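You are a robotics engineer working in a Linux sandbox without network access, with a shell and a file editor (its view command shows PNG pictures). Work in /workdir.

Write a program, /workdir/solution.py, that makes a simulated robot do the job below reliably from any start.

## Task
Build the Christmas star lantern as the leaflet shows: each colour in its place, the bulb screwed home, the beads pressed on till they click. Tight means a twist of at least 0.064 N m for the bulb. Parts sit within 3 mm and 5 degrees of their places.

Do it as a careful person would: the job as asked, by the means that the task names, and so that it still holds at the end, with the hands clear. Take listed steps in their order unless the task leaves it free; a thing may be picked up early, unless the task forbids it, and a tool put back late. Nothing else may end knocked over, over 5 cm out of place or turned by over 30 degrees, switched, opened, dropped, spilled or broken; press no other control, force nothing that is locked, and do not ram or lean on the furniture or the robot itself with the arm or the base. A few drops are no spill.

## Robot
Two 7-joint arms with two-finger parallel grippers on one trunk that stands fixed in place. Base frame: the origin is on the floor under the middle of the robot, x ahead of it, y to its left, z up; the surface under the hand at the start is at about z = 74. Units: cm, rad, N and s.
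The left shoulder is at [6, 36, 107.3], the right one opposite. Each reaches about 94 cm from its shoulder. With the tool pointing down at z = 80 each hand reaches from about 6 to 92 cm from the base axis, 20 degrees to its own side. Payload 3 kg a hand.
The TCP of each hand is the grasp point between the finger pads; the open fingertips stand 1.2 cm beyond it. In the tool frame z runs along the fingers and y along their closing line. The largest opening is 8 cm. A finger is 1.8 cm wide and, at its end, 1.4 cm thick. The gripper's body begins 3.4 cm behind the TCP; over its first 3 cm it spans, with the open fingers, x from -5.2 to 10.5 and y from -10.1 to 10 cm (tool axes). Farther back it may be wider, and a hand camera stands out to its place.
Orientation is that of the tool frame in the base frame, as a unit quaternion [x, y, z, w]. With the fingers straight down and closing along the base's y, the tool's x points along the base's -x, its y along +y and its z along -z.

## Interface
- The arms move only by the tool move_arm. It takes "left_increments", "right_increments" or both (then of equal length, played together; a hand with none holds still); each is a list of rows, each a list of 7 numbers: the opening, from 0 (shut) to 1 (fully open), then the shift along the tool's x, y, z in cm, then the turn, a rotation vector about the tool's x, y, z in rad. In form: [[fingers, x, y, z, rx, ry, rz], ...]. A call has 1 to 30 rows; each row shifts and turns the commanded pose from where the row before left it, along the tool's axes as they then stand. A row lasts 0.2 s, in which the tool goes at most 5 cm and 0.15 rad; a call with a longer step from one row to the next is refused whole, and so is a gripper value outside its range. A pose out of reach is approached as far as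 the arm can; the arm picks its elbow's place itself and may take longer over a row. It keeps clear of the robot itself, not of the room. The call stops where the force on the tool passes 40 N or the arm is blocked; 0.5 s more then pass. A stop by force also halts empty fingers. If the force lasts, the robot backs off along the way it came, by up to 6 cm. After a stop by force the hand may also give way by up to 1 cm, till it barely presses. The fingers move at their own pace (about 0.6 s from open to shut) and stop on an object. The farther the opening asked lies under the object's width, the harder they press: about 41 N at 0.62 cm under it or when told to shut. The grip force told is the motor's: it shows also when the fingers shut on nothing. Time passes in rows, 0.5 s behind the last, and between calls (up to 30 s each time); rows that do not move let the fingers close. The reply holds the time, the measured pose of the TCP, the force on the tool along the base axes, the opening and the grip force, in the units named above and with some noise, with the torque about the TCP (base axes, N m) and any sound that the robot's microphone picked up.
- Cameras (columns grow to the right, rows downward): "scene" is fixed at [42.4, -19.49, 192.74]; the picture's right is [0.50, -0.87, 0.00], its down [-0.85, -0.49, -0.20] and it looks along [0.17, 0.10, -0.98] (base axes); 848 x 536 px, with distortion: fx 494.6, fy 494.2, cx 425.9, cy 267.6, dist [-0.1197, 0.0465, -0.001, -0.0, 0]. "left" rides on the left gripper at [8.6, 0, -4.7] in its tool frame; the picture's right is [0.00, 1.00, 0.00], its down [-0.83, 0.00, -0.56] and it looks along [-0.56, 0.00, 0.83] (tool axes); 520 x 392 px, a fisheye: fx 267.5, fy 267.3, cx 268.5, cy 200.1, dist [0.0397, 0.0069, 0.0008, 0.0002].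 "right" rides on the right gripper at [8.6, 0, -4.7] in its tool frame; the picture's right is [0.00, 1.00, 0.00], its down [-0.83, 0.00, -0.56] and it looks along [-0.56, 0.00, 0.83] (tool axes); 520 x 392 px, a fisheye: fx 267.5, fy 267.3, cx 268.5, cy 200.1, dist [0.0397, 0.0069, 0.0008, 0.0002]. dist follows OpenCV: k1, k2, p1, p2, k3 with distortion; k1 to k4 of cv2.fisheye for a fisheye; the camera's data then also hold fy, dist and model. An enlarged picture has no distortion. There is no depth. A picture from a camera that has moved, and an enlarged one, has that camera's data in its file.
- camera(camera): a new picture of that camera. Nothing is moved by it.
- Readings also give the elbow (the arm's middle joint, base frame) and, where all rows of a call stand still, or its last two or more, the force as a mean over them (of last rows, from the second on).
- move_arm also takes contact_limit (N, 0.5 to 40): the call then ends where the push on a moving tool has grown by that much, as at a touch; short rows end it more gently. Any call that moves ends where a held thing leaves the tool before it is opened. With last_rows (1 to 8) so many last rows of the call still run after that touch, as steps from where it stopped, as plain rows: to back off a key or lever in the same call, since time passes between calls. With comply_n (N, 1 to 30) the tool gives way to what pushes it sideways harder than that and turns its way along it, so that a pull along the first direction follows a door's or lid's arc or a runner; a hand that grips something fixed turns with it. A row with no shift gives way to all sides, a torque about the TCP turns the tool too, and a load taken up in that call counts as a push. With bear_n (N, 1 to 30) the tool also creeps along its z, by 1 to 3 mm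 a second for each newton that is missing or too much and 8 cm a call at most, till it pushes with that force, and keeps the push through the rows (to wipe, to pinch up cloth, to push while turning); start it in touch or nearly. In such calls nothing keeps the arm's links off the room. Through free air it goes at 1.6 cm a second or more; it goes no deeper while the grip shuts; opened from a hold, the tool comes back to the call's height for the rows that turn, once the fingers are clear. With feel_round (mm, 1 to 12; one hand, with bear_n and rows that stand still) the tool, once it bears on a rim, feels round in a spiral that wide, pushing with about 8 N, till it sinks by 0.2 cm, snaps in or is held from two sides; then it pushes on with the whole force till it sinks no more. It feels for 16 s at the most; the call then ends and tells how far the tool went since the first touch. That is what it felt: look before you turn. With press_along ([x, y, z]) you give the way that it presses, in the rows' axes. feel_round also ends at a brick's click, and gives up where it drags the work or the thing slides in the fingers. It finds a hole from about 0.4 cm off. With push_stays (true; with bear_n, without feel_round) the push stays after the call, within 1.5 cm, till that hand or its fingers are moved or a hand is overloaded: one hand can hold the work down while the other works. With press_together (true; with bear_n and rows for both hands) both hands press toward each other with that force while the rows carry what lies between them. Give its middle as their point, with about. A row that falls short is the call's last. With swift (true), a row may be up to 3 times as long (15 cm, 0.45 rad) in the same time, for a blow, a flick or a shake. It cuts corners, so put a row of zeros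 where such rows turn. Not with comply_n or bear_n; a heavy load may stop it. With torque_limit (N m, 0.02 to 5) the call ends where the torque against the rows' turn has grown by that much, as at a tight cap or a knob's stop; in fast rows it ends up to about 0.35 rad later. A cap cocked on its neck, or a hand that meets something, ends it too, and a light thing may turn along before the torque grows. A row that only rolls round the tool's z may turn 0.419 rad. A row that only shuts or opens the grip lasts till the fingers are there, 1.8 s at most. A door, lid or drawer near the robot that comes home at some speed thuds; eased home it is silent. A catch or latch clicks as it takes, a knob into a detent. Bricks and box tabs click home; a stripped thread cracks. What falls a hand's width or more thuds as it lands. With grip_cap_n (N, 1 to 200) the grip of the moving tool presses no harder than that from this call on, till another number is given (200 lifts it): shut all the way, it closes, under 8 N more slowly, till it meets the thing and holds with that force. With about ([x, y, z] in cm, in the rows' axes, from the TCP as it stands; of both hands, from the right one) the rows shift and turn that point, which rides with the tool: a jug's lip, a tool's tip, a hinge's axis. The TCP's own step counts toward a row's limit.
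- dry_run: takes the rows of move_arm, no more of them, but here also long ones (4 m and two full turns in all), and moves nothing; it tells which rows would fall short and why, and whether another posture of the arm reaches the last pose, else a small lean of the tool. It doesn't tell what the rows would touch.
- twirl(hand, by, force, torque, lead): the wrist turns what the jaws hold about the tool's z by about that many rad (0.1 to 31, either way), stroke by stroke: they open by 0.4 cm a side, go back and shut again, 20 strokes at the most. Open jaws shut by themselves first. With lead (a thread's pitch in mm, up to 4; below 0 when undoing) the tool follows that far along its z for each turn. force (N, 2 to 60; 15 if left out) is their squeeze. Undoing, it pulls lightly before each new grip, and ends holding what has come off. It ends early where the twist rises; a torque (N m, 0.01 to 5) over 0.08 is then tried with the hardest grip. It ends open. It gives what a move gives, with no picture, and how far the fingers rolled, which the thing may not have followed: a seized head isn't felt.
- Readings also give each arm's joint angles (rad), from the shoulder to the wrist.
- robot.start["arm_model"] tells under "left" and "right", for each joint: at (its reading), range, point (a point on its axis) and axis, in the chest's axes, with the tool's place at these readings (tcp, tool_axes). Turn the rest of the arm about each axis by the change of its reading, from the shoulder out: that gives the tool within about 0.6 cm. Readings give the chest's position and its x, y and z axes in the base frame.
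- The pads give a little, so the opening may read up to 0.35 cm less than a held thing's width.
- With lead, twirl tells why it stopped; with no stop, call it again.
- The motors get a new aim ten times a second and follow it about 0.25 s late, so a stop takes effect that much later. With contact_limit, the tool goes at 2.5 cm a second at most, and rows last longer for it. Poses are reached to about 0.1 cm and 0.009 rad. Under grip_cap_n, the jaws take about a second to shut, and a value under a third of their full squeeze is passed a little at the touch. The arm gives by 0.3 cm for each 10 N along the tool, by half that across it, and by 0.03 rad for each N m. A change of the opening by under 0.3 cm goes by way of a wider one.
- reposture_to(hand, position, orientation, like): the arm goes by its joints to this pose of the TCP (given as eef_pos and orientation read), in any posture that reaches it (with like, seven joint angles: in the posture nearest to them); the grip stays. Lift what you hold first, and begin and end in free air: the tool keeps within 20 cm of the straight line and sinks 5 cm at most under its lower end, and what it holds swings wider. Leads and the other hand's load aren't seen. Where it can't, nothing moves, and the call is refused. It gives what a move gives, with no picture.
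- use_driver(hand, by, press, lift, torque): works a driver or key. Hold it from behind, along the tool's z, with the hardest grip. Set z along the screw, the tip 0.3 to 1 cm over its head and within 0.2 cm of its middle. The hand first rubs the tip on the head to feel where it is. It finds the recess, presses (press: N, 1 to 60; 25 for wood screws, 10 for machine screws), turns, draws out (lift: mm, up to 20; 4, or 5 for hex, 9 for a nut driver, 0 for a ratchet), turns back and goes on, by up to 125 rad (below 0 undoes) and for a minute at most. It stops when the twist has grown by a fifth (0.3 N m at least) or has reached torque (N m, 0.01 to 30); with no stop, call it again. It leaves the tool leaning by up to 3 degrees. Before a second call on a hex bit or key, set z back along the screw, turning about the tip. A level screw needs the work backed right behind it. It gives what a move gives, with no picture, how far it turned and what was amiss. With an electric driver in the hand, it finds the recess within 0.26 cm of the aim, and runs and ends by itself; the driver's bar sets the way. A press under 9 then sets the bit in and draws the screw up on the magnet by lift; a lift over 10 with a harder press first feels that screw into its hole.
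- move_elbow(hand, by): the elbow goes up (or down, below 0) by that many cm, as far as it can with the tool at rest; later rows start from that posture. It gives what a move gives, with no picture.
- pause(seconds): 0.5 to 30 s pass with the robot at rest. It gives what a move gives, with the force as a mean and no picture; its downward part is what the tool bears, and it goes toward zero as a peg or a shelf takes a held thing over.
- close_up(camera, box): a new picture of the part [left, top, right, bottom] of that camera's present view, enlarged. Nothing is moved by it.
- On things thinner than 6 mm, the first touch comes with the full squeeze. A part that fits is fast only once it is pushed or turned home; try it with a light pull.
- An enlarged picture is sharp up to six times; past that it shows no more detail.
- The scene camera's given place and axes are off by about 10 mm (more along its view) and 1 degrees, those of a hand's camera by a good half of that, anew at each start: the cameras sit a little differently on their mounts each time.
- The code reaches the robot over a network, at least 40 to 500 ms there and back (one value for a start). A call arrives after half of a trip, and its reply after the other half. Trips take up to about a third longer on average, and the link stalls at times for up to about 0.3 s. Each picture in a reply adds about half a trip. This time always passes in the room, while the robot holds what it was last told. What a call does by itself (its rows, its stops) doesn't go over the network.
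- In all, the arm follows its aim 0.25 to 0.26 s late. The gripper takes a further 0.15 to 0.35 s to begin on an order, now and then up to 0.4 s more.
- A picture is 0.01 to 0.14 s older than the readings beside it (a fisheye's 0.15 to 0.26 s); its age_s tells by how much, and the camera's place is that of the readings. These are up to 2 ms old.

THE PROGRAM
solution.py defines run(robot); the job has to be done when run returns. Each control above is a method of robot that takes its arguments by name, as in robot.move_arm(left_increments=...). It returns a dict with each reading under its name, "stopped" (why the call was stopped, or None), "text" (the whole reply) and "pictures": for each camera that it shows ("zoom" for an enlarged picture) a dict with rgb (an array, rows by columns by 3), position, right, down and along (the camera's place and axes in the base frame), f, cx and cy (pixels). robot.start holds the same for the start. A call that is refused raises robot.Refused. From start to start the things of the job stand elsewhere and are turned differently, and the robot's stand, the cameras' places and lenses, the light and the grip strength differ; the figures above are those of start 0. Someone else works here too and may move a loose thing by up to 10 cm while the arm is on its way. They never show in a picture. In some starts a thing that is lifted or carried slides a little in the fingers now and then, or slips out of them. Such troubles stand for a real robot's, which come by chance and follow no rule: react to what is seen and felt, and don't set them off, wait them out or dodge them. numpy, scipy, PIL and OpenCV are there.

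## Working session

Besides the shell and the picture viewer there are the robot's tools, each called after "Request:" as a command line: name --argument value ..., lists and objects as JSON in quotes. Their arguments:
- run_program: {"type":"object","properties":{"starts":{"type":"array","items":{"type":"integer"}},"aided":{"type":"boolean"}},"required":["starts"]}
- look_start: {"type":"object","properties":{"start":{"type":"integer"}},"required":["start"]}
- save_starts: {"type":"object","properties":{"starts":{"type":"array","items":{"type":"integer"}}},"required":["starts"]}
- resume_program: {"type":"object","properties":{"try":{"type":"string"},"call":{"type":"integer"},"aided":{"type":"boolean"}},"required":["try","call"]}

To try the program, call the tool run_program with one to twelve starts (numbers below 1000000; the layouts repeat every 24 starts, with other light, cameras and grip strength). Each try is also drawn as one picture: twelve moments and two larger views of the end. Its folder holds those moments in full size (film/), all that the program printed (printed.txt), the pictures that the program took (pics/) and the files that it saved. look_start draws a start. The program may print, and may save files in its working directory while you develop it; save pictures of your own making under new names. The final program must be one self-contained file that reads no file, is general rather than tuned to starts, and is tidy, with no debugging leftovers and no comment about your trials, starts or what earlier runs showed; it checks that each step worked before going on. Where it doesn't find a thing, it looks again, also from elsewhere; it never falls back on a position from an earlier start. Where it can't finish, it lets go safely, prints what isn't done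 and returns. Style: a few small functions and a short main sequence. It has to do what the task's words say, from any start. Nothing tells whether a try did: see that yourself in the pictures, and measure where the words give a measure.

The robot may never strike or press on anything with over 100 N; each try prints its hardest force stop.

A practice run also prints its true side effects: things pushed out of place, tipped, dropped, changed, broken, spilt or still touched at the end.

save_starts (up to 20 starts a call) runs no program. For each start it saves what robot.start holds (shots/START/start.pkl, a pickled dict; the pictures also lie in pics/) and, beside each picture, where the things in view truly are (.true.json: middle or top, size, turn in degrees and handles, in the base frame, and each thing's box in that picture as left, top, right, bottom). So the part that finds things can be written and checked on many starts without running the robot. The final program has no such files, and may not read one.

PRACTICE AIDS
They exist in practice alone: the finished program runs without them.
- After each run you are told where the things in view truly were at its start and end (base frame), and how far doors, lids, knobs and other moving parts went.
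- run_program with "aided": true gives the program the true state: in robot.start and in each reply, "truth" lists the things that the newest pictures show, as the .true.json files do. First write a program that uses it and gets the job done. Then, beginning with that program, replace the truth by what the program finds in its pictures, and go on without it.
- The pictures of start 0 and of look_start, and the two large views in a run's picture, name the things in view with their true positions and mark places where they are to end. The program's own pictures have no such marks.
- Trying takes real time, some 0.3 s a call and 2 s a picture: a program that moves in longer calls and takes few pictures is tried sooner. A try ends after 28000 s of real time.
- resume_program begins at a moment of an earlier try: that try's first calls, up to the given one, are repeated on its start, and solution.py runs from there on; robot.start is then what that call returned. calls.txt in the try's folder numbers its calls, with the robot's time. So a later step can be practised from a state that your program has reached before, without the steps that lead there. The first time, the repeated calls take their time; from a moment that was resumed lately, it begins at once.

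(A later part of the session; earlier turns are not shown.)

```bash
cd /workdir; cat src/b_vision.py src/c_table.py
```

```text
# ---------------------------------------------------------------- fitting shapes to pictures

def stated_pose(picture):
    axes = Rotation.from_matrix(np.array([picture[key] for key in ('right', 'down', 'along')]).T)
    return pose(picture['position'], axes=axes.as_matrix())


class View:
    """One picture of a hand camera; 'mount' corrects the camera's stated pose."""

    def __init__(self, picture, mount, fingers=()):
        self.stated = stated_pose(picture)
        self.T = self.stated @ mount
        self.picture, self.rgb, self.fingers = picture, picture['rgb'], list(fingers)
        lab = cv2.cvtColor(self.rgb.astype(np.float32) / 255, cv2.COLOR_RGB2Lab)
        lab = cv2.GaussianBlur(lab * np.float32([1, 1.5, 1.5]), (0, 0), .8)
        self.slopes = cv2.Sobel(lab, -1, 1, 0) / 8, cv2.Sobel(lab, -1, 0, 1) / 8

    def project(self, points):
        return pixels(self.picture, apply(inv(self.T), points))

    def shows(self, points, margin=4):
        spots = self.project(points)
        ahead = (points - self.T[:3, 3]) @ self.T[:3, 2] > 1
        return ahead & (spots >= margin).all(-1) & (spots < np.array(self.rgb.shape[1::-1]) - margin).all(-1)


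def pixels(picture, points):
    """Where points given in the camera's own frame fall in its picture."""
    flat = points[..., :2] / np.maximum(points[..., 2:], 1e-3)
    if picture.get('model') == 'fisheye':
        off = norm(flat, axis=-1, keepdims=True) + 1e-9
        angle = np.arctan(off)
        flat = flat / off * angle * np.polyval([*picture['dist'][3::-1], 1], angle ** 2)
    return flat * [picture['f'], picture.get('fy', picture['f'])] + [picture['cx'], picture['cy']]


def hidden(points, eye, things):
    """Which points lie behind a solid of one of the things (pairs of shape and pose)."""
    behind = np.zeros(len(points), bool)
    for shape, T in things:
        local, origin = apply(inv(T), points), apply(inv(T), eye)
        for planes in shape.solids:
            near = local @ planes[:, :3].T + planes[:, 3] + .04
            far = planes[:, :3] @ origin + planes[:, 3] + .04
            cut = near / (near - far + 1e-12)
            enters, leaves = np.where(near > far, cut, 0).max(1), np.where(near > far, 1, cut).min(1)
            behind |= enters.clip(0) < leaves.clip(None, 1)
    return behind


def outline(shape, T, view, others=()):
    """The samples of the shape's edges that the view shows, in the base frame."""
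    rows = list(shape.edges)
    for body in shape.bodies:
        hull = cv2.convexHull(view.project(apply(T, body)).astype(np.float32), returnPoints=False)[:, 0]
        for a, b in zip(body[hull], body[np.roll(hull, 1)]):
            rows += samples(a, b, min(shape.spacing, .25))
    rows = np.array(rows)
    rows = np.c_[apply(T, rows[:, :3]), rows[:, 3:6] @ T[:3, :3].T, rows[:, 6]]
    rows = rows[view.shows(rows[:, :3])]
    return rows[~hidden(rows[:, :3], view.T[:3, 3], [(shape, T), *view.fingers, *others])]


def edge_strength(view, rows, span):
    """Normals of the samples in the picture, and how strong an edge lies at each step along them."""
    spots = view.project(rows[:, :3])
    along = view.project(rows[:, :3] + .01 * rows[:, 3:6]) - spots
    along /= norm(along, axis=1, keepdims=True) + 1e-12
    across = along[:, ::-1] * [-1, 1]
    wire = rows[:, 6] * view.picture['f'] / norm(rows[:, :3] - view.T[:3, 3], axis=1)
    strength = 1.
    for side in (wire, -wire):
        steps = np.arange(-span, span + 1.) + side[:, None]
        grid = spots[:, None] + steps[..., None] * across[:, None]
        taps = [(grid + k * along[:, None]).astype(np.float32) for k in (-1.5, 0, 1.5)]
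        dx, dy = (sum(cv2.remap(slope, tap, None, cv2.INTER_LINEAR) for tap in taps) / 3 for slope in view.slopes)
        power = [((dx * way[:, None, :1] + dy * way[:, None, 1:]) ** 2).sum(2) for way in (across, along)]
        strength = strength * np.maximum(power[0] - 3 * power[1], 0) ** .25
    return across, strength


def edge_peaks(strength, count):
    """Offsets and weights of the strongest edges near each sample."""
    before, at, after = strength[:, :-2], strength[:, 1:-1], strength[:, 2:]
    height = np.where((at > before) & (at >= after), at, 0)
    best = np.argsort(-height, axis=1)[:, :count]
    fine = (.5 * (before - after) / np.minimum(before - 2 * at + after, -1e-6)).clip(-.5, .5)
    offset = best - (at.shape[1] - 1) / 2 + np.take_along_axis(fine, best, 1)
    height = np.take_along_axis(height, best, 1)
    return offset, height ** 2 / (height ** 2 + 1) * np.sqrt(height / (height[:, :1] + 1e-6))


def pull_to_edges(effect, peaks, step, so_far, spread, blurs):
    """Refines a small motion, whose 'effect' on the samples is linear, till they lie on edges."""
    offset, weight = peaks
    for blur in blurs:
        near = weight * np.exp(-.5 * ((offset - (effect @ step)[:, None]) / blur) ** 2)
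        total = near.sum(1)
        target, trust = (near * offset).sum(1) / (total + 1e-9), .25 * total / (total + .15) / blur ** 2
        step = np.linalg.solve((effect.T * trust) @ effect + np.diag(spread ** -2.),
                               effect.T @ (trust * target) - so_far / spread ** 2)
    match = weight * np.exp(-.5 * ((offset - (effect @ step)[:, None]) / 1.2) ** 2)
    return match.max(1).mean(), step


def search_edges(effect, strength, spread, blur):
    """A few promising small motions out of many within the spread."""
    span = strength.shape[1] // 2
    reward = gaussian_filter1d(strength / (strength + 2), blur, axis=1)
    reward[:, [0, -1]] = 0
    tries = np.random.default_rng(0).normal(size=(2000, 6)) * spread
    index = np.rint(tries @ effect.T + span).astype(int).clip(0, 2 * span)
    return tries[np.argsort(-reward[np.arange(len(effect)), index].sum(1))[:5]]


def picture_shifts(view, points, pivot):
    """How the points move in the picture with each of the six small motions about the pivot."""
    moved = [view.project(apply(pivot @ twist(1e-3 * motion) @ inv(pivot), points)) for motion in np.eye(6)]
    return (np.array(moved) - view.project(points)) / 1e-3


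def fit(shape, guess, views, spread, others=(), pivot=None, rounds=3):
    """The pose near the guess at which the shape's edges match the pictures, and how well (0 to 1).

    'spread' tells how far the guess may be off, as shifts and turns in the pivot's frame.
    """
    pivot = pose(guess[:3, 3]) if pivot is None else pivot
    spread, moved, T, score = np.maximum(spread, 1e-5), np.zeros(6), guess, 0.
    for turn in range(rounds):
        seen = [(view, outline(shape, T, view, others)) for view in views]
        seen = [(view, rows[::1 + len(rows) // (900 if turn else 300)]) for view, rows in seen if len(rows) >= 15]
        if not seen:
            return T, 0.
        shifts = np.concatenate([picture_shifts(view, rows[:, :3], pivot) for view, rows in seen], axis=1)
        reach = np.sqrt(((shifts * spread[:, None, None]) ** 2).sum(0).mean())
        span = 7 if turn else int(np.clip(3 * reach, 6, 90))
        across, strength = map(np.concatenate, zip(*(edge_strength(view, rows, span) for view, rows in seen)))
        effect, peaks = (shifts * across).sum(2).T, edge_peaks(strength, 4 + span // 8)
        blur = max(2., span / 10)
        starts = [np.zeros(6), *(() if turn else search_edges(effect, strength, spread, blur))]
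        score, step = max((pull_to_edges(effect, peaks, start, moved, spread, np.geomspace(blur, 1, 10))
                           for start in starts), key=lambda result: result[0])
        moved += step
        T = pivot @ twist(moved) @ inv(pivot) @ guess
    return T, score


def best(fits, count=1):
    return sorted(fits, key=lambda result: -result[1])[:count]


def fit_near_or_far(shape, guess, view, spread, others=(), pivot=None):
    """A fit close to the guess, unless one farther off is clearly better."""
    near, far = (fit(shape, guess, [view], spread * scale, others, pivot, 4) for scale in (.3, 2.))
    return far if far[1] > near[1] + .08 else near


def sliding(shift, turn=0.):
    """The spread of a thing that stands on something level."""
    return np.array([shift, shift, .02, 0, 0, turn])


def fit_any_turn(kind, place, view):
    """Fits an upright thing of which only the rough place is known."""
    count = max(1, int(kind.period * kind.radius / 1.2))
    spread = sliding(.5, .5 * kind.period / count)
    tries = [fit(kind.shape, pose(place, k * kind.period / count), [view], spread, rounds=1) for k in range(count)]
    return best(fit(kind.shape, T, [view], spread / 3) for T, _ in best(tries, 6))[0]


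def without(view, things):
    """The view with the edges of known things wiped out."""
    view, free = copy(view), np.ones(view.rgb.shape[:2], np.uint8)
    for shape, T in things:
        rows = outline(shape, T, view, things)
        half = rows[:, 3:6] * .7 * shape.spacing
        ends = view.project(np.stack([rows[:, :3] - half, rows[:, :3] + half], 1))
        cv2.polylines(free, list(np.rint(ends).astype(np.int32)), False, 0, 4)
    view.slopes = [slope * free[..., None] for slope in view.slopes]
    return view


def edge_maps(view, reach):
    """For eight directions, how strong an edge runs that way within reach of each pixel."""
    maps, (dx, dy) = [], view.slopes
    for x, y, _ in polar(1, np.arange(8) * PI / 8).astype(np.float32):
        strength = np.sqrt(np.maximum(((dy * x - dx * y) ** 2 - 3 * (dx * x + dy * y) ** 2).sum(2), 0))
        maps.append(cv2.GaussianBlur(maximum_filter(strength / (strength + 2), reach), (0, 0), reach / 3))
    return np.array(maps)


def slide_to_edges(shape, T, view, maps, shifts):
    """The pose, out of the given shifts of T, whose outline lies best on the edges."""
    rows = outline(shape, T, view)
    if len(rows) < 15:
        return T, 0.
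    rows = rows[::1 + len(rows) // 50]
    x, y = (view.project(rows[:, :3] + .01 * rows[:, 3:6]) - view.project(rows[:, :3])).T
    points = apply(inv(view.T), rows[:, :3]) + (shifts @ view.T[:3, :3])[:, None]
    u, v = np.rint(pixels(view.picture, points)).astype(int).transpose(2, 0, 1)
    ways = np.rint(np.arctan2(y, x) * 8 / PI).astype(int) % 8
    scores = maps[ways, v.clip(0, maps.shape[1] - 1), u.clip(0, maps.shape[2] - 1)].mean(1)
    return pose(shifts[scores.argmax()]) @ T, scores.max()


def tumbled(kind, count):
    """Random ways in which a thing may have come to rest over the origin."""
    random = np.random.default_rng(0)
    for _ in range(count):
        if kind.waist:
            lean = [0, np.clip(random.uniform(-.4, 2.2), 0, PI / 2)]
            T = twist([0, 0, max(kind.width / 2, kind.waist * np.cos(lean[1])), *lean, 0]) @ pose(-kind.waist * UP)
        else:
            T = twist([0, 0, 0, *random.normal(0, 1 / (3 + .3 * kind.radius), 2), 0])
        yield pose(random.uniform(0, 3) * UP, random.uniform(0, 2 * PI)) @ T


def fit_any_way(kind, places, views, others):
    """Fits a thing that may be tipped or toppled, over one of the places, and is none of the others."""
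    def rated(T, spread, pivot=None):
        T, score = fit(kind.shape, T, views, spread, others, pivot)
        shown, whole = (sum(len(outline(kind.shape, T, view, things)) for view in views) for things in (others, ()))
        return T, score * shown / (whole + 1) * (kind.middle(T)[2] > centre[2] - .4)

    centre, fits, views = places.mean(0), [], [without(view, others) for view in views]
    spread = np.array([.25, .25, .8, *[1 / (6 + kind.radius)] * 3])
    for view in views:
        maps = edge_maps(view, int(.4 * view.picture['f'] / norm(view.T[:3, 3] - centre)) | 1)
        tries = (slide_to_edges(kind.shape, pose(centre) @ T, view, maps, places - centre) for T in tumbled(kind, 400))
        for T, _ in best(tries, 16):
            middle = apply(T, kind.height / 2 * UP)
            pivot = pose(middle, axes=Rotation.align_vectors([middle - view.T[:3, 3]], [UP])[0].as_matrix())
            fits.append(rated(fit(kind.shape, T, [view], spread, pivot=pivot, rounds=2)[0], spread / 2, pivot))
    return best(rated(T, spread[[0, 0, 0, 3, 3, 3]] / 2) for T, _ in best(fits, 8))[0]


# ---------------------------------------------------------------- spotting things on the table

CELL = .2
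GRID = np.stack(np.meshgrid(np.arange(28, 116, CELL), np.arange(-105, 60, CELL), indexing='ij'), -1)


def cell(places):
    index = np.rint((np.asarray(places)[..., :2] - GRID[0, 0]) / CELL).astype(int)
    return tuple(np.moveaxis(index.clip(0, np.array(GRID.shape[:2]) - 1), -1, 0))


def around(place, radius):
    row, column = cell(place)
    return cv2.circle(np.zeros(GRID.shape[:2], np.uint8), (int(column), int(row)), int(radius / CELL), 1, -1) > 0


def disc(radius, inner=-1.):
    steps = np.arange(-int(radius / CELL), int(radius / CELL) + 1) * CELL
    off = np.hypot(*np.meshgrid(steps, steps))
    return ((off <= radius) & (off >= inner)).astype(np.uint8)


def morph(mask, operation, radius):
    return cv2.morphologyEx(mask.astype(np.uint8), operation, disc(radius)) > 0


def ring_mean(mask, ring):
    kernel = disc(ring[1], ring[0]).astype(np.float32)
    return cv2.filter2D(mask.astype(np.float32), -1, kernel / kernel.sum(), borderType=cv2.BORDER_CONSTANT)


def distance_to(mask):
    return cv2.distanceTransform((~mask).astype(np.uint8), cv2.DIST_L2, 5).clip(0, 1e4) * CELL


def hull_of_largest(mask):
    count, labels, stats, _ = cv2.connectedComponentsWithStats(mask.astype(np.uint8))
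    if count < 2:
        return mask
    part = (labels == 1 + stats[1:, cv2.CC_STAT_AREA].argmax()).astype(np.uint8)
    return cv2.fillConvexPoly(part, cv2.convexHull(cv2.findNonZero(part)), 1) > 0


def sort_colours(light, red, blue):
    """Masks of the colours, from log brightness and log colour ratios measured against the wood's."""
    colours = dict(red=(red > .17) & (red > -.9 * blue), green=(red < -.2) & (blue < .05),
                   blue=(blue - red > .5) & (blue > .2), yellow=(blue < -.3) & (np.abs(red - .03) < .12))
    colours = {name: morph(mask, cv2.MORPH_CLOSE, .8) for name, mask in colours.items()}
    neutral = (np.abs(red + .06) < .15) & (blue > -.1) & (blue < .33)
    white, steel = neutral & (light > .33), neutral & (blue - red > .09)
    grey = morph(white | ((blue - red > .09) & (red > -.25) & (blue - red < .6)), cv2.MORPH_CLOSE, .4)
    return dict(colours, white=white, grey=grey, pale=white | (steel & (light > .1)),
                gold=((blue < -.12) & (np.abs(red) < .2)) | (light > .3),
                any=(np.hypot(red, blue) > .13) | (light > .33) | steel)


class TopView:
    """A wide picture laid out on the grid, with its colours sorted."""

    def __init__(self, view, level, wood):
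        self.eye, self.level = view.T[:3, 3], level
        points = np.dstack([GRID, np.full(GRID.shape[:2], level + 1.2)])
        spots = view.project(points).astype(np.float32)
        rays = (points - self.eye) / norm(points - self.eye, axis=-1, keepdims=True)
        self.slant = np.arccos(-rays[..., 2])
        coarse = points[::4, ::4]
        covered = hidden(coarse.reshape(-1, 3), self.eye, view.fingers).reshape(coarse.shape[:2])
        covered = cv2.resize(covered.astype(np.float32), GRID.shape[1::-1]) > .1
        self.seen = view.shows(points) & ~covered & (self.slant < 1.1) & (rays @ view.T[:3, 2] > .58)
        rgb = cv2.remap(cv2.GaussianBlur(view.rgb.astype(np.float32), (0, 0), .7), spots, None, cv2.INTER_LINEAR)
        rgb = cv2.GaussianBlur(np.log(rgb + 8), (0, 0), .7)
        tones = np.dstack([rgb.mean(2), rgb[..., 0] - rgb[..., 1], rgb[..., 2] - rgb[..., 1]])
        tones -= np.median(tones[self.seen & wood if (self.seen & wood).sum() > 500 else self.seen], axis=0)
        light, red, blue = tones.transpose(2, 0, 1)
        plain = self.seen & (np.hypot(red, blue) < .09) & (np.abs(light) < .4)
        weight = cv2.GaussianBlur(plain.astype(np.float32), (0, 0), 20) + .01
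        light = light - cv2.GaussianBlur(light * plain, (0, 0), 20) / weight
        self.colours = {name: mask & self.seen for name, mask in sort_colours(light, red, blue).items()}
        self.bare = plain & ~self.colours['any']

    def spot(self, kind, allowed):
        """Places, with scores, where a thing of that kind seems to stand; and where one would show."""
        mask, seen = self.colours[kind.colour], ring_mean(self.seen, kind.core)
        shown = (seen > (.75 if kind.radius > 10 else .95)) & (self.slant < 1.)
        halo = self.colours['any'] if kind.colour in ('white', 'grey') else mask
        score = ring_mean(mask, kind.core) / (seen + 1e-3) - ring_mean(halo, kind.halo)
        score = cv2.GaussianBlur(score * shown * allowed, (0, 0), 1.)
        peaks = (score == maximum_filter(score, int(2 * kind.core[1] / CELL) + 5)) & (score > kind.least)
        height = self.eye[2] - self.level
        places = self.eye[:2] + (GRID[peaks] - self.eye[:2]) * (height - kind.level) / (height - 1.2)
        return sorted(zip(places, score[peaks]), key=lambda found: -found[1]), shown


def footprint(kind, place):
    if kind is HOOP:
        return around(place, 13.2) & ~around(place, 8.5)
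    return around(place, kind.core[1] + 1.3)


class Table:
    """What the wide pictures have shown of the table and of the things on it."""

    def __init__(self):
        self.level = 74.
        self.wood, self.paper, self.leaflet, self.clutter, self.lantern = np.zeros((5, *GRID.shape[:2]), bool)
        self.top = around((65, -20), 30)
        self.slant = np.full(GRID.shape[:2], 2.)
        self.sightings = {kind: [] for kind in KINDS}

    def note(self, views):
        tops = [TopView(view, self.level, self.top & ~self.leaflet) for view in views]
        for top in tops:
            self.wood |= morph(top.bare, cv2.MORPH_OPEN, 1.)
            self.paper |= morph(top.colours['white'], cv2.MORPH_OPEN, .6)
        self.top = hull_of_largest(morph(morph(self.wood, cv2.MORPH_CLOSE, .4), cv2.MORPH_OPEN, 1.6))
        sheet = hull_of_largest(self.paper & ~self.wood & np.maximum.accumulate(self.top))
        if sheet.any() and np.ptp(GRID[sheet], axis=0).max() > 25:
            self.leaflet = sheet
        for top in tops:
            self.note_things(top)

    def note_things(self, top):
        fresh = top.seen & (top.slant < np.maximum(self.slant + .1, .7))
        self.slant[fresh], self.clutter[fresh] = top.slant[fresh], top.colours['any'][fresh]
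        allowed = self.top & (distance_to(self.leaflet) > 1.5)
        for kind in KINDS:
            found, shown = top.spot(kind, allowed)
            judged = fresh & morph(shown, cv2.MORPH_ERODE, .8)
            new = [sighting for sighting in found if judged[cell(sighting[0])]]
            old = [sighting for sighting in self.sightings[kind] if not judged[cell(sighting[0])]]
            self.sightings[kind] = []
            for place, score in new + old:
                if allowed[cell(place)]:
                    self.sightings[kind].append((place, score))
                    allowed &= ~footprint(kind, place)
            allowed &= ~self.lantern

    def occupied(self):
        return morph(self.clutter, cv2.MORPH_OPEN, .4)

    def near(self, kind, place):
        """Where a thing of that kind was seen close to the place, if one was."""
        spots = sorted((spot for spot, _ in self.sightings[kind]), key=lambda spot: norm(spot - place[:2]))
        return np.array([*spots[0], self.level]) if spots and norm(spots[0] - place[:2]) < 4 else None

    def strike(self, kind, place):
        self.sightings[kind] = [found for found in self.sightings[kind] if norm(found[0] - place[:2]) > kind.radius + .7]
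```

```bash
cd /workdir; cat src/d_hand.py src/e_builder.py
```

```text
# ---------------------------------------------------------------- the hands

DOWN = np.diag([-1., 1., -1., 1.])
BODY = np.r_[box((-3.2, 3.2), np.linspace(-10, 10, 11), [-3.4]), box((-5.2, 5.5, 8, 10.5), (-2.5, 0, 2.5), [-3.4])]
FULL_GRIP = 200


def tool_pose(place, yaw, lean=0., toward=0.):
    """Fingers down; a lean swings their tips toward the given heading."""
    return twist([*place, *polar(lean, toward - PI / 2)]) @ pose(yaw=yaw) @ DOWN


def finger_corners(width):
    half = np.r_[box((-.9, .9), (width / 2, width / 2 + 1.4), [1.2]), box((-1.2, 1.2), (width / 2, width / 2 + 3.3), [-3.4])]
    return half, half * [1, -1, 1]


def finger_surface(width):
    half = box((-.9, 0, .9), width / 2 + np.array([0, .7, 1.4]), (1.2, .3, -.6))
    return np.r_[half, half * [1, -1, 1]]


class Hand:
    """An arm with its gripper and its camera."""

    def __init__(self, robot, side):
        self.robot, self.side, self.sign = robot, side, 1 if side == 'left' else -1
        self.shoulder = np.array([6, 36 * self.sign, 107.3])
        self.mount, self.opening, self.clicked = np.eye(4), 8., False
        self.kind, self.held = None, None   # what the fingers hold, and its pose in the tool frame
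        self.read(robot.start)
        self.aim, self.camera = self.T, inv(self.T) @ stated_pose(robot.start['pictures'][side])

    def read(self, reply):
        place, turn, self.width = (reply[f'{self.side}_{key}'] for key in ('eef_pos', 'orientation', 'gripper_width'))
        self.reply, self.T = reply, pose(place, axes=Rotation.from_quat(turn).as_matrix())
        self.clicked |= bool(re.search('heard:.*(snap|click)', reply.get('text', '')))
        return reply

    def bearing(self, place):
        """Distance and heading of a place from the shoulder."""
        x, y = place[:2] - self.shoulder[:2]
        return np.hypot(x, y), np.arctan2(y, x)

    def stance(self, T):
        """Place, lean and yaw of a tool pose, the yaw unwrapped round the middle of the wrist's range."""
        yaw, middle = heading(T @ DOWN), self.bearing(T[:3, 3])[1] - self.sign * PI / 4
        return np.r_[untwist(T @ DOWN @ pose(yaw=-yaw))[:5], middle + wrap(yaw - middle)]

    def slack(self, T):
        """How much farther the arm could stretch in that pose."""
        outward = polar(1, self.bearing(T[:3, 3])[1])
        outward -= (outward @ T[:3, 2]) * T[:3, 2]
        return 71.9 - norm(T[:3, 3] - 20.7 * T[:3, 2] - 8.8 * outward / norm(outward) - self.shoulder)

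    def strain(self, T):
        """How awkward a pose is: near 0 with the camera toward the shoulder, huge past the arm's limits."""
        turn = -self.sign * (self.stance(T)[5] - self.bearing(T[:3, 3])[1])
        return .05 * (turn - .3) ** 2 + 200 * max(0, turn - 3.1, -1.55 - turn) ** 2 + 3 * max(0, 1.5 - self.slack(T)) ** 2

    def between(self, start, end, step):
        """Tool poses a row apart that lead from one pose to the other."""
        a, b = self.stance(start), self.stance(end)
        count = max(1, norm(b[:3] - a[:3]) / step, (norm(b[3:5] - a[3:5]) + abs(b[5] - a[5])) / .14)
        return [twist([*s[:5], 0]) @ pose(yaw=s[5]) @ DOWN for s in np.linspace(a, b, int(np.ceil(count)) + 1)[1:]]

    def play(self, steps, **options):
        """Sends rows to the arm; returns why it stopped, if it did."""
        rows = [[self.opening / 8, *map(float, step)] for step in steps]
        for first in range(0, len(rows), 30):
            reply = self.robot.move_arm(**{self.side + '_increments': rows[first:first + 30]}, **options)
            if self.read(reply)['stopped']:
                self.aim = self.T
                return reply['stopped']

    def steps(self, targets, step):
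        steps = []
        for target in targets:
            for T in self.between(self.aim, target, step):
                steps.append(untwist(inv(self.aim) @ T))
                self.aim = T
        return steps

    def miss(self):
        return norm(self.T[:3, 3] - self.aim[:3, 3])

    def move(self, *targets, step=4., rest=2):
        for _ in range(3):
            stopped = self.play(self.steps(targets, step) + [np.zeros(6)] * rest)
            if self.miss() > .35:
                self.read(self.robot.pause(seconds=.6))
            if stopped or self.miss() <= .35:
                break
            self.aim, targets = self.T, targets[-1:]
        if stopped or norm(self.T[:3, 3] - targets[-1][:3, 3]) > 1.:
            raise Trouble(f'the {self.side} arm did not get there: {stopped or "out of reach"}')

    def feel(self, *targets, force=5., step=.15):
        """Goes slowly through the poses; tells whether it met something on the way."""
        return bool(self.play(self.steps(targets, step) + [np.zeros(6)], contact_limit=force))

    def settle(self, target, points):
        """Corrects the aim till the points that ride with the tool stand where they would at the target."""
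        for _ in range(3):
            off = apply(target, points) - apply(self.T, points)
            if norm(off[:, :2], axis=1).max() < .06:
                break
            self.move(pose(.7 * off.mean(0)) @ self.aim, rest=1)

    def search(self, force, width):
        """Bears down and feels round for the way in."""
        self.play([np.zeros(6)] * 2, bear_n=force, feel_round=width)
        self.aim = self.T

    def grip(self, opening, force=FULL_GRIP):
        self.opening = float(np.clip(opening, 0, 8))
        self.play([np.zeros(6)], grip_cap_n=force)

    def holds(self):
        return self.kind is not None and abs(self.width - self.kind.width) < .5

    def load(self):
        """The pose of the held thing."""
        return self.T @ self.held

    def let_go(self, rise=4.5):
        self.kind = None
        if self.opening == 0:
            self.grip(self.width + 1.)
        self.move(raised(self.aim, rise))

    def twirl(self, force):
        """Turns the bulb between the fingers; tells whether its twist rose."""
        self.read(self.robot.twirl(hand=self.side, by=25, force=force, torque=.075, lead=3.))
        self.aim, self.opening = self.T, self.width
        return bool(self.reply['stopped'])

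    def twist_felt(self, readings):
        """The mean torque on the wrist about the upright."""
        return np.mean([self.read(self.robot.pause(seconds=.5))[self.side + '_wrist_torque'][2] for _ in range(readings)])

    def view(self, picture):
        self.T = stated_pose(picture) @ inv(self.camera)
        shape = Shape().solid(box((-3, 3), (-11, 11), (-3.2, -9)))
        for corners in finger_corners(self.width):
            shape.solid(corners + .12 * np.sign(corners - corners.mean(0)))
        return View(picture, self.mount, [(shape, self.T)])

    def look(self):
        return self.view(self.robot.camera(camera=self.side)['pictures'][self.side])

    def close_up(self, points):
        """An enlarged picture that takes in the points."""
        lens = self.robot.start['pictures'][self.side]
        spots, size = pixels(lens, apply(inv(self.T @ self.camera @ self.mount), points)), np.array(lens['rgb'].shape[1::-1])
        span = np.clip(np.ptp(spots, axis=0).max(), 90, 340)
        corner = ((spots.min(0) + spots.max(0) - span) / 2).clip(0, size - span)
        reply = self.robot.close_up(camera=self.side, box=[int(n) for n in (*corner, *(corner + span))])
        return self.view(reply['pictures']['zoom'])

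    def lookout(self, place, z, back=8.):
        """An upright pose at height z with the place well in view."""
        distance, yaw = self.bearing(place)
        return tool_pose(polar(min(distance - back, 73), yaw, z) + self.shoulder * [1, 1, 0], yaw)


# ---------------------------------------------------------------- looking and getting about

SURVEY = [('right', 48, -30), ('right', 64, -35), ('right', 48, -62), ('left', 48, 0), ('left', 66, 14), ('left', 48, 27)]
SECOND_SURVEY = [('right', 40, -12), ('right', 62, -14), ('right', 62, -60), ('right', 42, -75),
                 ('left', 62, 0), ('left', 64, 34), ('left', 40, 18)]
PARKING = {'left': (36, 50), 'right': (44, -56)}
HIGH, DOME_TOP, CLUTTER_TOP, LEAFLET_TOP = 34., 8.3, 4.3, 29.
MOUNT_SPREAD = np.array([.6, .6, 1., .012, .012, .012])
SURE_FIT, GOOD_FIT, FAIR_FIT, FAINT_FIT = .64, .55, .45, .35
NEARBY = 2.


def cylinder(place, radius, height):
    return np.r_[circle(radius, 0, count=12), circle(radius, height, count=12)] + place


def fit_mounts(sights):
    """The frame's pose and the cameras' mounts that agree best with fits (hand, view, pose) of the frame."""
    marks = np.r_[circle(PIN_RING, RIM_TOP, count=10), circle(5, 1, count=5), circle(PIN_RING, PIN_TOP, count=5)]

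    def misfit(x):
        mounts = {'left': twist(x[4:10]), 'right': twist(x[10:])}
        offsets = [pixels(view.picture, apply(inv(view.stated @ mounts[hand.side]) @ pose(x[:3], x[3]), marks))
                   - view.project(apply(T, marks)) for hand, view, T in sights]
        return np.r_[np.ravel(offsets), .3 * x[4:] / np.tile(MOUNT_SPREAD, 2)]

    first = sights[0][2]
    best = least_squares(misfit, np.r_[first[:3, 3], heading(first), np.zeros(12)], x_scale='jac')
    if np.sqrt(np.mean(best.fun ** 2)) > .7:
        raise Trouble('the views of the frame disagree')
    return pose(best.x[:3], best.x[3]), twist(best.x[4:10]), twist(best.x[10:])


def turn_to_loop(frame, views):
    """The frame's pose, turned by fifths so that its x axis points at the hanging loop."""
    def match(T, view):
        rows = outline(LOOP, T, view, [(FRAME.shape, frame)])
        strength = edge_strength(view, rows, 2)[1].max(1) if len(rows) > 15 else np.zeros(1)
        return np.mean(strength / (strength + 3))

    scores = [np.mean([match(frame @ pose(yaw=turn), view) for view in views]) for turn in FIFTHS]
    if max(scores) < sorted(scores)[-2] + .12:
        raise Trouble('the loop of the frame was not made out')
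    return frame @ pose(yaw=FIFTHS[np.argmax(scores)])


class Bench:
    """The robot at its table: it knows where things are and gets the hands about among them."""

    def __init__(self, robot):
        self.robot, self.table = robot, Table()
        self.left, self.right = Hand(robot, 'left'), Hand(robot, 'right')
        self.frame, self.surveys = None, 0
        self.built = [(FRAME, pose())]      # kinds, with their seats in the frame
        self.leads = []                     # places and radii where the part being worked on may have come to rest

    def lantern(self):
        """Shapes and poses of what is built so far."""
        return [(kind.shape, self.frame @ seat) for kind, seat in self.built]

    def has(self, kind):
        return any(kind is built for built, _ in self.built)

    def landmark(self):
        """The kind and seat of what shows best where the lantern stands."""
        return [(kind, seat) for kind, seat in self.built if kind in (FRAME, HOOP)][-1]

    def domes(self):
        if self.has(DOME):
            return [self.frame[:2, 3]]
        return [place for place, _ in self.table.sightings[DOME]]

    def obstacles(self, spare=None):
        """Pairs of a map of signed distances and a height; clutter counts only if a region is spared."""
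        masks = [(self.table.leaflet, LEAFLET_TOP), *((around(place, 1.), DOME_TOP) for place in self.domes())]
        if spare is not None:
            masks.append((self.table.occupied() & self.table.top & ~spare, CLUTTER_TOP))
        return [(distance_to(mask) - distance_to(~mask), self.table.level + top) for mask, top in masks if mask.any()]

    @staticmethod
    def room(points, obstacles):
        return min([field[cell(points[points[:, 2] < top])].min(initial=99.) for field, top in obstacles], default=99.)

    def cost(self, hand, T, opening, obstacles):
        """How bad a tool pose is: awkward for the arm, close to an obstacle or in the table."""
        points = apply(T, np.concatenate([BODY, *finger_corners(opening)]))
        tight = sum(max(0, 2.5 - self.room(points, [obstacle])) ** 2 for obstacle in obstacles)
        return hand.strain(T) + tight + 10 * max(0, self.table.level - points[:, 2].min())

    def route(self, hand, start, end, load):
        """Waypoints between two poses that keep the hand, and the points of its load, off the leaflet."""
        leaflet, points = self.obstacles()[:int(self.table.leaflet.any())], np.r_[BODY, load]
        need = min(3., *(self.room(apply(T, points), leaflet) for T in (start, end))) - .3

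        def shortfall(way):
            path = [T for a, b in zip(way, way[1:]) for T in hand.between(a, b, 2.)]
            return max(0, need - min(self.room(apply(T, points), leaflet) for T in path))

        def drawn_back(T, x):
            return pose((min(0, x - T[0, 3]), 0, 0)) @ T

        ways = [[start, end]] + [[start, drawn_back(start, x), drawn_back(end, x), end] for x in range(80, 45, -5)]
        return min(ways, key=shortfall)

    def travel(self, hand, goal):
        """Up, across and down to a pose, as low as the things on the way allow."""
        kind, load = hand.kind, np.concatenate(finger_corners(hand.opening))
        if kind:
            load = np.r_[load, apply(hand.held, circle(kind.radius, 0))]
        way = self.route(hand, hand.aim, goal, load)
        swept = np.concatenate([apply(T, load)[:, :2] for a, b in zip(way, way[1:]) for T in hand.between(a, b, 2.)])
        near_dome = kind is not DOME and any(norm(swept - place, axis=1).min() < 8 for place in self.domes())
        floor = self.table.level + 1. + (DOME_TOP if near_dome or not kind else CLUTTER_TOP)
        way = [raised(T, max(0, floor - apply(T, load)[:, 2].min())) for T in way]
        hand.move(*way, goal, step=3. if kind else 4.5)

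    def use(self, hand):
        """Parks the other hand, so that this one has the table to itself."""
        other = self.left if hand is self.right else self.right
        place = np.array([*PARKING[other.side], self.table.level + HIGH])
        if norm(other.aim[:3, 3] - place) > 1:
            self.travel(other, tool_pose(place, other.bearing(place)[1]))
        return hand

    def survey(self):
        """Looks over the whole table, each time from other places than the time before."""
        views = []
        for side, x, y in (SURVEY, SECOND_SURVEY)[self.surveys % 2]:
            hand = self.use(getattr(self, side))
            self.travel(hand, tool_pose((x, y, self.table.level + HIGH), 0))
            views.append(hand.look())
        self.surveys += 1
        self.table.slant[:] = 2.
        self.table.note(views)

    def sighting(self, kind):
        """The likeliest place of a thing of that kind, if one can be seen."""
        for _ in range(2):
            if not self.table.sightings[kind]:
                self.survey()
        places = [np.array([*place, self.table.level]) for place, _ in best(self.table.sightings[kind])]
        return places[0] if places else None

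    def frame_view(self, hand, place, turn=0., lean=-.35, distance=28.):
        """A close-up of the whole frame."""
        yaw = hand.bearing(place)[1] + turn
        T = tool_pose((0, 0, 0), yaw, lean, yaw)
        self.travel(hand, pose(place - apply(T @ hand.camera, distance * UP)) @ T)
        return hand.close_up(cylinder(place, 14.5, 2))

    def spot_frame(self):
        place = self.sighting(self.landmark()[0])
        if place is None:
            raise Trouble('the frame is not in sight')
        return place

    def sight_frame(self, hand, view, place, like, spread):
        """Fits the frame near a place, turned by fifths to the heading 'like' if there is one."""
        kind, seat = self.landmark()
        T = fit_any_turn(kind, place + seat[:3, 3], view)[0] @ inv(seat)
        if like is not None:
            T = T @ pose(yaw=FIFTH * round((heading(like) - heading(T)) / FIFTH))
        others = [(part.shape, T @ own) for part, own in self.built if part is not kind]
        T, score = fit(kind.shape, T @ seat, [view], spread, others, rounds=4)
        if score < (FAIR_FIT if others else GOOD_FIT):
            self.table.sightings[kind] = []
            raise Trouble('the frame was not made out')
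        return hand, view, T @ inv(seat)

    def calibrate(self):
        """Finds the frame, and from several views of it how the cameras sit on the hands."""
        place, spread = self.spot_frame(), np.array([.5, .5, .8, .02, .02, .02])
        hand = self.use(self.left)
        self.travel(hand, hand.lookout(place, self.table.level + 26, 13))
        sights = [self.sight_frame(hand, hand.close_up(cylinder(place, 15.5, 2)), place, None, spread)]
        hand = self.use(self.right)
        for angle in ((-1.1, .1, 31), (1.3, 0, 31), ()):
            sights.append(self.sight_frame(hand, self.frame_view(hand, place, *angle), place, sights[0][2], spread))
        frame, self.left.mount, self.right.mount = fit_mounts(sights)
        self.table.level = frame[2, 3]
        self.set_frame(turn_to_loop(frame, [View(view.picture, hand.mount, view.fingers) for hand, view, _ in sights]))

    def set_frame(self, T):
        self.frame, self.table.lantern = T, around(T[:2, 3], 13.2)

    def check_frame(self, view, others=(), play=.1):
        """Follows a small shift of the frame; tells whether it was found."""
        kind, seat = self.landmark()
        others = [*others, *(thing for thing in self.lantern() if thing[0] is not kind.shape)]
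        T, score = fit(kind.shape, self.frame @ seat, [view], sliding(play, .08 * play), others)
        if score > FAIR_FIT:
            self.set_frame(T @ inv(seat))
        return score > FAIR_FIT

    def locate_frame(self):
        """Measures the frame from above, after a search if it has been moved."""
        if self.check_frame(self.frame_view(self.use(self.right), self.frame[:3, 3]), play=.4):
            return
        self.table.lantern[:] = False
        self.survey()
        place, hand = self.spot_frame(), self.use(self.right)
        views = [self.frame_view(hand, place, *angle) for angle in ((1.3, 0, 31), ())]
        self.set_frame(turn_to_loop(self.sight_frame(hand, views[1], place, self.frame, sliding(.2, .02))[2], views))

    def look_over(self, place, height, aside=0.):
        """Brings the handier hand to where it has the place in view; returns that hand."""
        right, left = self.right.bearing(place)[0], self.left.bearing(place)[0]
        hand, obstacles = self.use(self.right if right < max(77.5, left) else self.left), self.obstacles()
        place = place + polar(aside, hand.bearing(place)[1] + PI / 2)
        poses = [hand.lookout(place, self.table.level + height, back) for back in (6, 9, 12, 15)]
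        self.travel(hand, min(poses, key=lambda T: round(self.cost(hand, T, 8, obstacles), 1)))
        return hand

    def inspect(self, kind, place):
        """Measures a thing that was sighted at a place; returns the hand over it and its pose, if it is there."""
        hand = self.look_over(place, 18 + kind.radius)
        self.table.note([hand.look()])
        place = self.table.near(kind, place)
        if place is None:
            return None
        T, score = fit_any_turn(kind, place, hand.close_up(cylinder(place, kind.radius + 1.2, kind.height)))
        if score > SURE_FIT:
            return hand, T
        self.table.strike(kind, place)
        return self.hunt(kind, place, NEARBY) if score > FAINT_FIT else None

    def hunt(self, kind, place, radius):
        """Like inspect, for a thing that may lie any way, anywhere within the radius and on other things."""
        views, region = [], around(place, radius)
        for aside in (-6, 6):
            hand = self.look_over(place, 16 + kind.radius + .7 * radius, aside)
            views.append(hand.close_up(cylinder(place, max(7, radius + kind.radius + 1), kind.height + 2)))
        if kind in FANS:
            region &= TopView(hand.look(), self.table.level, self.table.top).colours[kind.colour]
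        spots = GRID[::2, ::2][region[::2, ::2]]
        if not len(spots):
            return None
        if norm(place - self.frame[:3, 3]) < 1:
            self.check_frame(views[1], play=.3)
        T, score = fit_any_way(kind, np.insert(spots, 2, self.table.level, axis=1), views, self.lantern())
        place = np.array([*kind.middle(T)[:2], self.table.level])
        if radius > NEARBY:
            return self.hunt(kind, place, NEARBY) if score > FAINT_FIT else None
        if score < FAIR_FIT:
            return None
        self.leads.insert(0, (place, NEARBY))
        return hand, T

    def find(self, kind):
        """Goes and measures a loose thing of that kind; returns the hand that is over it and its pose."""
        for _ in range(8):
            if self.leads:
                found = self.hunt(kind, *self.leads.pop(0))
            elif (place := self.sighting(kind)) is not None:
                found = self.inspect(kind, place)
            else:
                self.leads = [(self.frame[:3, 3], 17.)]
                break
            if found:
                return found
        raise Trouble(f'no {kind.name} was made out')
```

```bash
cd /workdir; cat src/f_build.py
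```

```text
# ---------------------------------------------------------------- handling the parts

TURNS = np.arange(0, 2 * PI, PI / 18)
HELD_SPREAD = np.array([.25, .06, .25, .02, .1, .08])
TOPPLED = .8


def grasps(hand, kind, T):
    """Tool poses in which a thing can be taken from its top; a leaning one if it is too far for that."""
    if kind is HOOP:
        spots = [fifth + side * PI / 10 for fifth in FIFTHS for side in (-1, 1)]
        return [T @ tool_pose(polar(10.8, spot, kind.hold), spot + side * PI / 2) for spot in spots for side in (-1, 1)]
    place = apply(T, kind.hold * UP)
    upright = [T @ tool_pose(kind.hold * UP, yaw) for yaw in TURNS]
    if hand.slack(upright[0]) > 2:
        return upright
    outward = hand.bearing(place)[1]
    leaning = [tool_pose(place + .35 * lean * UP, outward + PI, lean, outward) for lean in np.arange(.1, .81, .1)]
    return [next((grasp for grasp in leaning if hand.slack(grasp) > 2), leaning[-1])]


def waist_grasps(kind, T):
    """Tool poses in which a bulb or bead can be taken however it lies."""
    return [tool_pose(kind.middle(T) + polar(shift, yaw, rise), yaw, lean, yaw)
            for yaw in foot_heading(T) + TURNS[::2] for rise in (.65, .95) for shift in (0, -.5, .5) for lean in (0, -.35, .35)]


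def intrusion(points, things):
    """How deep the points lie in the solids of the things, or in a margin round them."""
    return sum((.3 - (apply(inv(T), points) @ planes[:, :3].T + planes[:, 3]).max(1)).clip(0).sum()
               for shape, T in things for planes in shape.solids)


class Handler(Bench):
    """Takes parts and brings them to where they are wanted."""

    refuge = None       # where on the table the part in hand goes if something is amiss
    failed = ()         # grasps that were tried in vain since the last one that worked

    def stands(self, T):
        """Whether a thing stands upright on the table itself."""
        return tilt(T) < .06 and T[2, 3] < self.table.level + .35

    def gape(self, kind, T):
        return kind.width + (1.7 if self.stands(T) else 1.2)

    def plan(self, hand, kind, T, grips, goals):
        """The handiest of the grasps (as the thing's pose in the tool) and the goal that goes with it."""
        def taking(grasp):
            held = inv(grasp) @ T
            askew = abs(held[1, 2]) + tilt(grasp @ DOWN) + abs(kind.middle(held)[0]) / 2
            repeated = sum(3 * (grasp[:3, 1] @ tried[:3, 1]) ** 16 for tried in self.failed)
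            return askew + repeated + self.cost(hand, grasp, gape, here) + intrusion(apply(grasp, surface), things)

        gape, things = self.gape(kind, T), [*self.lantern(), (kind.shape, T)]
        here, there = self.obstacles(around(T[:2, 3], kind.radius + .8) | self.table.lantern), self.obstacles()
        surface = np.r_[BODY, finger_surface(gape)]
        takings = sorted(((taking(grasp), inv(grasp) @ T) for grasp in grips), key=lambda option: option[0])[:60]
        options = [(cost + self.cost(hand, goal @ inv(held), gape, there), held, goal) for cost, held in takings for goal in goals]
        return min(options, key=lambda option: option[0])[1:]

    def pick(self, hand, kind, T, held):
        """Takes a thing that is at about T, after a last look from close by."""
        hand.opening = self.gape(kind, T)
        self.travel(hand, raised(T @ inv(held), 4.5))
        view = hand.close_up(cylinder(kind.middle(T) - kind.waist * UP, kind.radius + 1.5, kind.height))
        spread = sliding(.2, .04 * bool(kind.period)) if self.stands(T) else np.array([.2, .2, .15, .05, .05, .05])
        T, score = fit(kind.shape, T, [view], spread, self.lantern())
        if score < FAIR_FIT:
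            raise Trouble(f'the {kind.name} is no longer there')
        grasp = T @ inv(held)
        self.failed += (grasp,)
        hand.move(raised(grasp, kind.height - kind.hold + 1.8))
        if hand.feel(grasp, step=.3) and hand.T[2, 3] > grasp[2, 3] + .3:
            raise Trouble(f'the fingers met something at the {kind.name}')
        hand.grip(0, BULB_GRIP if kind is BULB else FULL_GRIP)
        held = inv(hand.T) @ T
        off_centre = 0 if kind is HOOP else apply(held, inv(held)[2, 3] * UP)[1]
        hand.kind, hand.held = kind, pose((0, -off_centre, 0)) @ held
        if not hand.holds() or hand.T[2, 3] > grasp[2, 3] + .5:
            raise Trouble(f'the fingers did not get the {kind.name}')
        self.leads, self.failed = [], ()
        self.table.strike(kind, T[:2, 3])

    def carry(self, hand, goal, height):
        """Carries a thing to that height over its goal and sees how it sits in the fingers; returns the view."""
        kind = hand.kind
        self.travel(hand, raised(goal, height) @ inv(hand.held))
        if not hand.holds():
            raise Trouble(f'the {kind.name} slipped out')
        load = apply(hand.load(), cylinder(0, kind.radius + .8, kind.height))
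        view = hand.close_up(np.r_[load, cylinder(goal[:3, 3], 5.5, 0)])
        spread = HELD_SPREAD * [1, 1, 1, 1, 1, bool(kind.period)]
        T, score = fit_near_or_far(kind.shape, hand.load(), view, spread, pivot=hand.T)
        if score > FAINT_FIT:
            hand.held = inv(hand.T) @ T
        return view

    def put_down(self, hand):
        """Sets the thing in hand on its refuge and notes it there."""
        kind, goal = hand.kind, self.refuge
        self.carry(hand, goal, 2.2)
        hand.feel(raised(goal, -.2) @ inv(hand.held), force=2.5, step=.1)
        if self.stands(goal):
            self.table.sightings[kind].append((goal[:2, 3], 2.))
        else:
            self.leads = [(kind.middle(goal) - kind.width / 2 * UP, NEARBY)]
        hand.let_go()

    def free_place(self, hand, room, least=46., most=74.):
        """A bare place with room round it, within the hand's reach and that far from the right shoulder."""
        bare = distance_to(~self.table.top | self.table.occupied() | self.table.lantern | (self.table.slant > 1))
        own, right = (norm(GRID - arm.shoulder[:2], axis=-1) for arm in (hand, self.right))
        amiss = np.abs(right - right.clip(least, most)) + (own - 74).clip(0) + 9 * (GRID[..., 0] < 42)
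        merit = np.minimum(bare, room) - .02 * np.maximum(own, right) - amiss
        return np.array([*GRID.reshape(-1, 2)[merit.argmax()], self.table.level])

    def setting_aside(self, hand, kind, T):
        """Grasps and goals that stand a thing on a free place."""
        place = self.free_place(hand, kind.radius + 4)
        grips = waist_grasps(kind, T) if kind.waist and not self.stands(T) else grasps(hand, kind, T)
        return grips, [pose(place, heading(T) + turn) for turn in TURNS[::3]]

    def laying_out(self, hand, kind, T):
        """Grasps and a goal that lay a toppled thing where there is room to stand it up, its foot pointing away."""
        place = self.free_place(hand, 11, 62, 72) + kind.width / 2 * UP
        return waist_grasps(kind, T), [pose(place, self.right.bearing(place)[1] - foot_heading(T)) @ pose(-kind.middle(T)) @ T]

    def standing_up(self, hand, kind, T):
        """A grasp that leans one way, and an upright goal at which the hand leans the other way."""
        place, foot = self.free_place(hand, 11, 49, 55), foot_heading(T)
        return [tool_pose(kind.middle(T) + .85 * UP, foot, .6, foot)], [pose(place, heading(T) + hand.bearing(place)[1] - foot)]

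    def fetch(self, kind, seat):
        """Gets a part to stand where the right hand can take it, unless it is in its seat; returns its pose."""
        way = None
        for _ in range(5):
            hand, T = self.find(kind)
            within_reach = any(hand.slack(grasp) > 1.9 and tilt(grasp @ DOWN) < .1 for grasp in grasps(hand, kind, T))
            if hand is self.right and within_reach and self.stands(T) or self.is_seated(kind, seat, T, kind in FASTENED):
                return T
            if not kind.waist or tilt(T) < TOPPLED:
                way = self.setting_aside
            else:
                way = self.standing_up if way == self.laying_out and hand is self.right else self.laying_out
            held, self.refuge = self.plan(hand, kind, T, *way(hand, kind, T))
            self.pick(hand, kind, T, held)
            self.put_down(hand)
        raise Trouble(f'the {kind.name} could not be brought within reach')

    def is_seated(self, kind, seat, T, loosely=False):
        off = inv(self.frame @ seat) @ T
        askew = max(tilt(off), abs(wrap(heading(off), kind.period)) if kind.period else 0)
        if loosely:
            return norm(off[:2, 3]) < .5 and off[2, 3] < 1.3 and askew < .3
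        return norm(off[:2, 3]) < FITTINGS[kind].play and abs(off[2, 3]) < .22 and askew < .07

    def empty_hands(self):
        """Puts down what a hand holds, and notes where to look for what one has lost."""
        for hand in (self.left, self.right):
            if hand.miss() > .35:
                hand.aim = hand.T
            if hand.holds():
                self.put_down(hand)
            elif hand.kind:
                place = np.array([*hand.load()[:2, 3], self.table.level])
                over_frame = norm(place - self.frame[:3, 3]) < 19
                self.leads = [(self.frame[:3, 3], 13.5)] * int(over_frame) + [(place, 7.)]
                hand.let_go()
                self.survey()
            elif hand.opening == 0:
                hand.let_go()


# ---------------------------------------------------------------- building

@dataclass
class Fitting:
    """How a part goes into its seat; 'hover' and 'entry' are heights of its foot in the frame."""
    hover: float
    entry: float
    short: float = .3       # it is in when it stands less than this over its seat
    end: float = -.1        # how far over its seat it is guided
    inset: float = 0.       # it passes the rim this much nearer the middle
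    play: float = .28       # how far to the side it may seem to sit


FITTINGS = {REFLECTOR: Fitting(3.4, 2.6, .5, .3), BULB: Fitting(3.6, 2.6, 1.05), POINT: Fitting(4.2, 2.4),
            **dict.fromkeys(FANS, Fitting(4.6, 2.5, inset=.2)),
            DOME: Fitting(6.2, 2.2), HOOP: Fitting(5.2, 4.5, play=1.), BEAD: Fitting(5.2, 4.5, .5, -.2)}
FASTENED = BULB, BEAD
BULB_GRIP, TIGHT, ATTEMPTS = 16, .1, 5
STEPS = [(REFLECTOR, pose(FLOOR * UP)), (BULB, pose(UP)),
         *((POINT, pose(polar(6.12, turn, FLOOR), turn)) for turn in FIFTHS),
         *((kind, pose(polar(7.745, turn, FLOOR), turn))
           for kind, turn in zip((GREEN, BLUE, YELLOW, BLUE, GREEN), FIFTHS + FIFTH / 2)),
         (DOME, pose(FLOOR * UP, FIFTH / 2)), (HOOP, pose(2.28 * UP)),
         *((BEAD, pose(polar(PIN_RING, turn, 3.2))) for turn in FIFTHS)]


class Builder(Handler):
    """Puts the parts into the frame with the right hand."""

    shaken = False      # whether the frame may have shifted since it was last seen

    def shortfall(self, seat):
        off = untwist(inv(self.frame @ seat) @ self.right.load())
        note('  off', off)
        return off[2]

    def lower(self, seat):
        """Carries the part over its seat and feels it down; tells whether it went in."""
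        def over(z, inset=0.):
            return self.frame @ seat @ pose((-inset, 0, z - seat[2, 3])) @ inv(hand.held)

        hand, kind = self.right, self.right.kind
        way = FITTINGS[kind]
        view = self.carry(hand, self.frame @ seat, way.hover - seat[2, 3])
        if not self.check_frame(view, [(kind.shape, hand.load())]):
            raise Trouble('the frame is no longer where it was')
        entry = over(way.entry, way.inset)
        hand.move(over(way.hover, way.inset), raised(entry, .5), step=1.5, rest=1)
        if hand.feel(entry):
            return False
        hand.settle(entry, apply(hand.held, circle(min(kind.radius, 2), 0, count=8)))
        self.shortfall(seat)
        fix = hand.aim @ inv(entry)
        path = [over(1.75, way.inset), over(1.6, .03)] * bool(way.inset) + [over(seat[2, 3] + way.end)]
        hand.feel(*(fix @ T for T in path), step=.1)
        if self.shortfall(seat) > way.short:
            hand.search(8, 2.5)
        return self.shortfall(seat) < way.short and hand.holds()

    def insert(self, kind, seat, T):
        """Takes a part from the table and sets it into its seat, whichever way round is handiest."""
        hand = self.right
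        turns = np.arange(0, 2 * PI - .01, kind.period) if kind.period else TURNS
        held, goal = self.plan(hand, kind, T, grasps(hand, kind, T), [self.frame @ seat @ pose(yaw=turn) for turn in turns])
        seat, self.refuge, hand.clicked = inv(self.frame) @ goal, T, False
        self.pick(hand, kind, T, held)
        if not any(self.lower(seat) for _ in range(3)):
            raise Trouble(f'the {kind.name} does not go in')

    def take_in_place(self, kind, T):
        """Takes hold again of a part that stands in its seat."""
        self.pick(self.right, kind, T, self.plan(self.right, kind, T, grasps(self.right, kind, T), [T])[0])

    def screw_home(self):
        """Twirls the bulb in, then twists on, bearing down so that the frame stays, till it is tight."""
        hand, axes = self.right, self.right.aim[:3, :3]
        if not any(hand.twirl(BULB_GRIP) for _ in range(3)):
            raise Trouble('the bulb does not take in its thread')
        start = pose(hand.aim[:3, 3], axes=axes)
        for _ in range(4):
            hand.move(start)
            idle = hand.twist_felt(5)
            hand.grip(0, BULB_GRIP)
            hand.play(hand.steps([raised(start, -.15 - .01 * k) @ pose(yaw=.025 * k) for k in range(30)], 1.))
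            felt = hand.twist_felt(5) - idle
            note('  twist', felt, idle, hand.reply['right_force'])
            if felt > TIGHT:
                return
            hand.grip(BULB.width + 1.2)
        raise Trouble('the bulb does not get tight')

    def press_on(self, seat):
        for force in (12., 25.):
            self.right.feel(raised(self.right.aim, -max(0, self.shortfall(seat)) - force / 25), force=force, step=.1)
            note('  clicked', self.right.clicked)
            if self.right.clicked:
                return
        raise Trouble('the bead does not click')

    def sits(self, kind, seat, view):
        """Tells whether the view shows the part in its seat."""
        self.check_frame(view, [(kind.shape, self.frame @ seat)], .2)
        spread = np.array([.2, .2, .3, .08, .08, .04 * bool(kind.period)])
        T, score = fit_near_or_far(kind.shape, self.frame @ seat, view, spread, self.lantern())
        note(f'sits {kind.name} {score:.2f} {untwist(inv(self.frame @ seat) @ T)}')
        return score > FAIR_FIT and self.is_seated(kind, seat, T)

    def verify(self, kind, seat):
        hand, place = self.right, apply(self.frame, seat[:3, 3])
        if not (self.sits(kind, seat, hand.close_up(cylinder(place, max(6.5, kind.radius + 1), kind.height)))
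                or self.sits(kind, seat, self.frame_view(hand, self.frame[:3, 3]))):
            raise Trouble(f'the {kind.name} is not in its seat')

    def install(self, kind, seat):
        """One step of the leaflet."""
        self.empty_hands()
        T = self.fetch(kind, seat)
        if self.shaken:
            self.locate_frame()
        if self.stands(T):
            self.insert(kind, seat, T)
        elif kind in FASTENED:
            self.take_in_place(kind, pose(T[:3, 3]))
        self.right.kind, self.leads = None, [(self.frame[:3, 3], 13.5)]
        if kind is BULB:
            self.screw_home()
        if kind is BEAD:
            self.press_on(seat)
        self.right.let_go()
        self.verify(kind, seat)
        self.built.append((kind, seat))
        self.leads, self.shaken = [], kind in (BULB, HOOP)

    def persist(self, step, *arguments):
        """Does a step, again and again if mishaps get in its way; tells whether it was done."""
        for _ in range(ATTEMPTS):
            try:
                step(*arguments)
                return True
            except (Trouble, self.robot.Refused) as trouble:
                note('TROUBLE', trouble)
                print(f'Mishap: {trouble}.')
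                self.shaken = True
        return False

    def withdraw(self):
        self.empty_hands()
        self.use(self.left)
        self.use(self.right)
```

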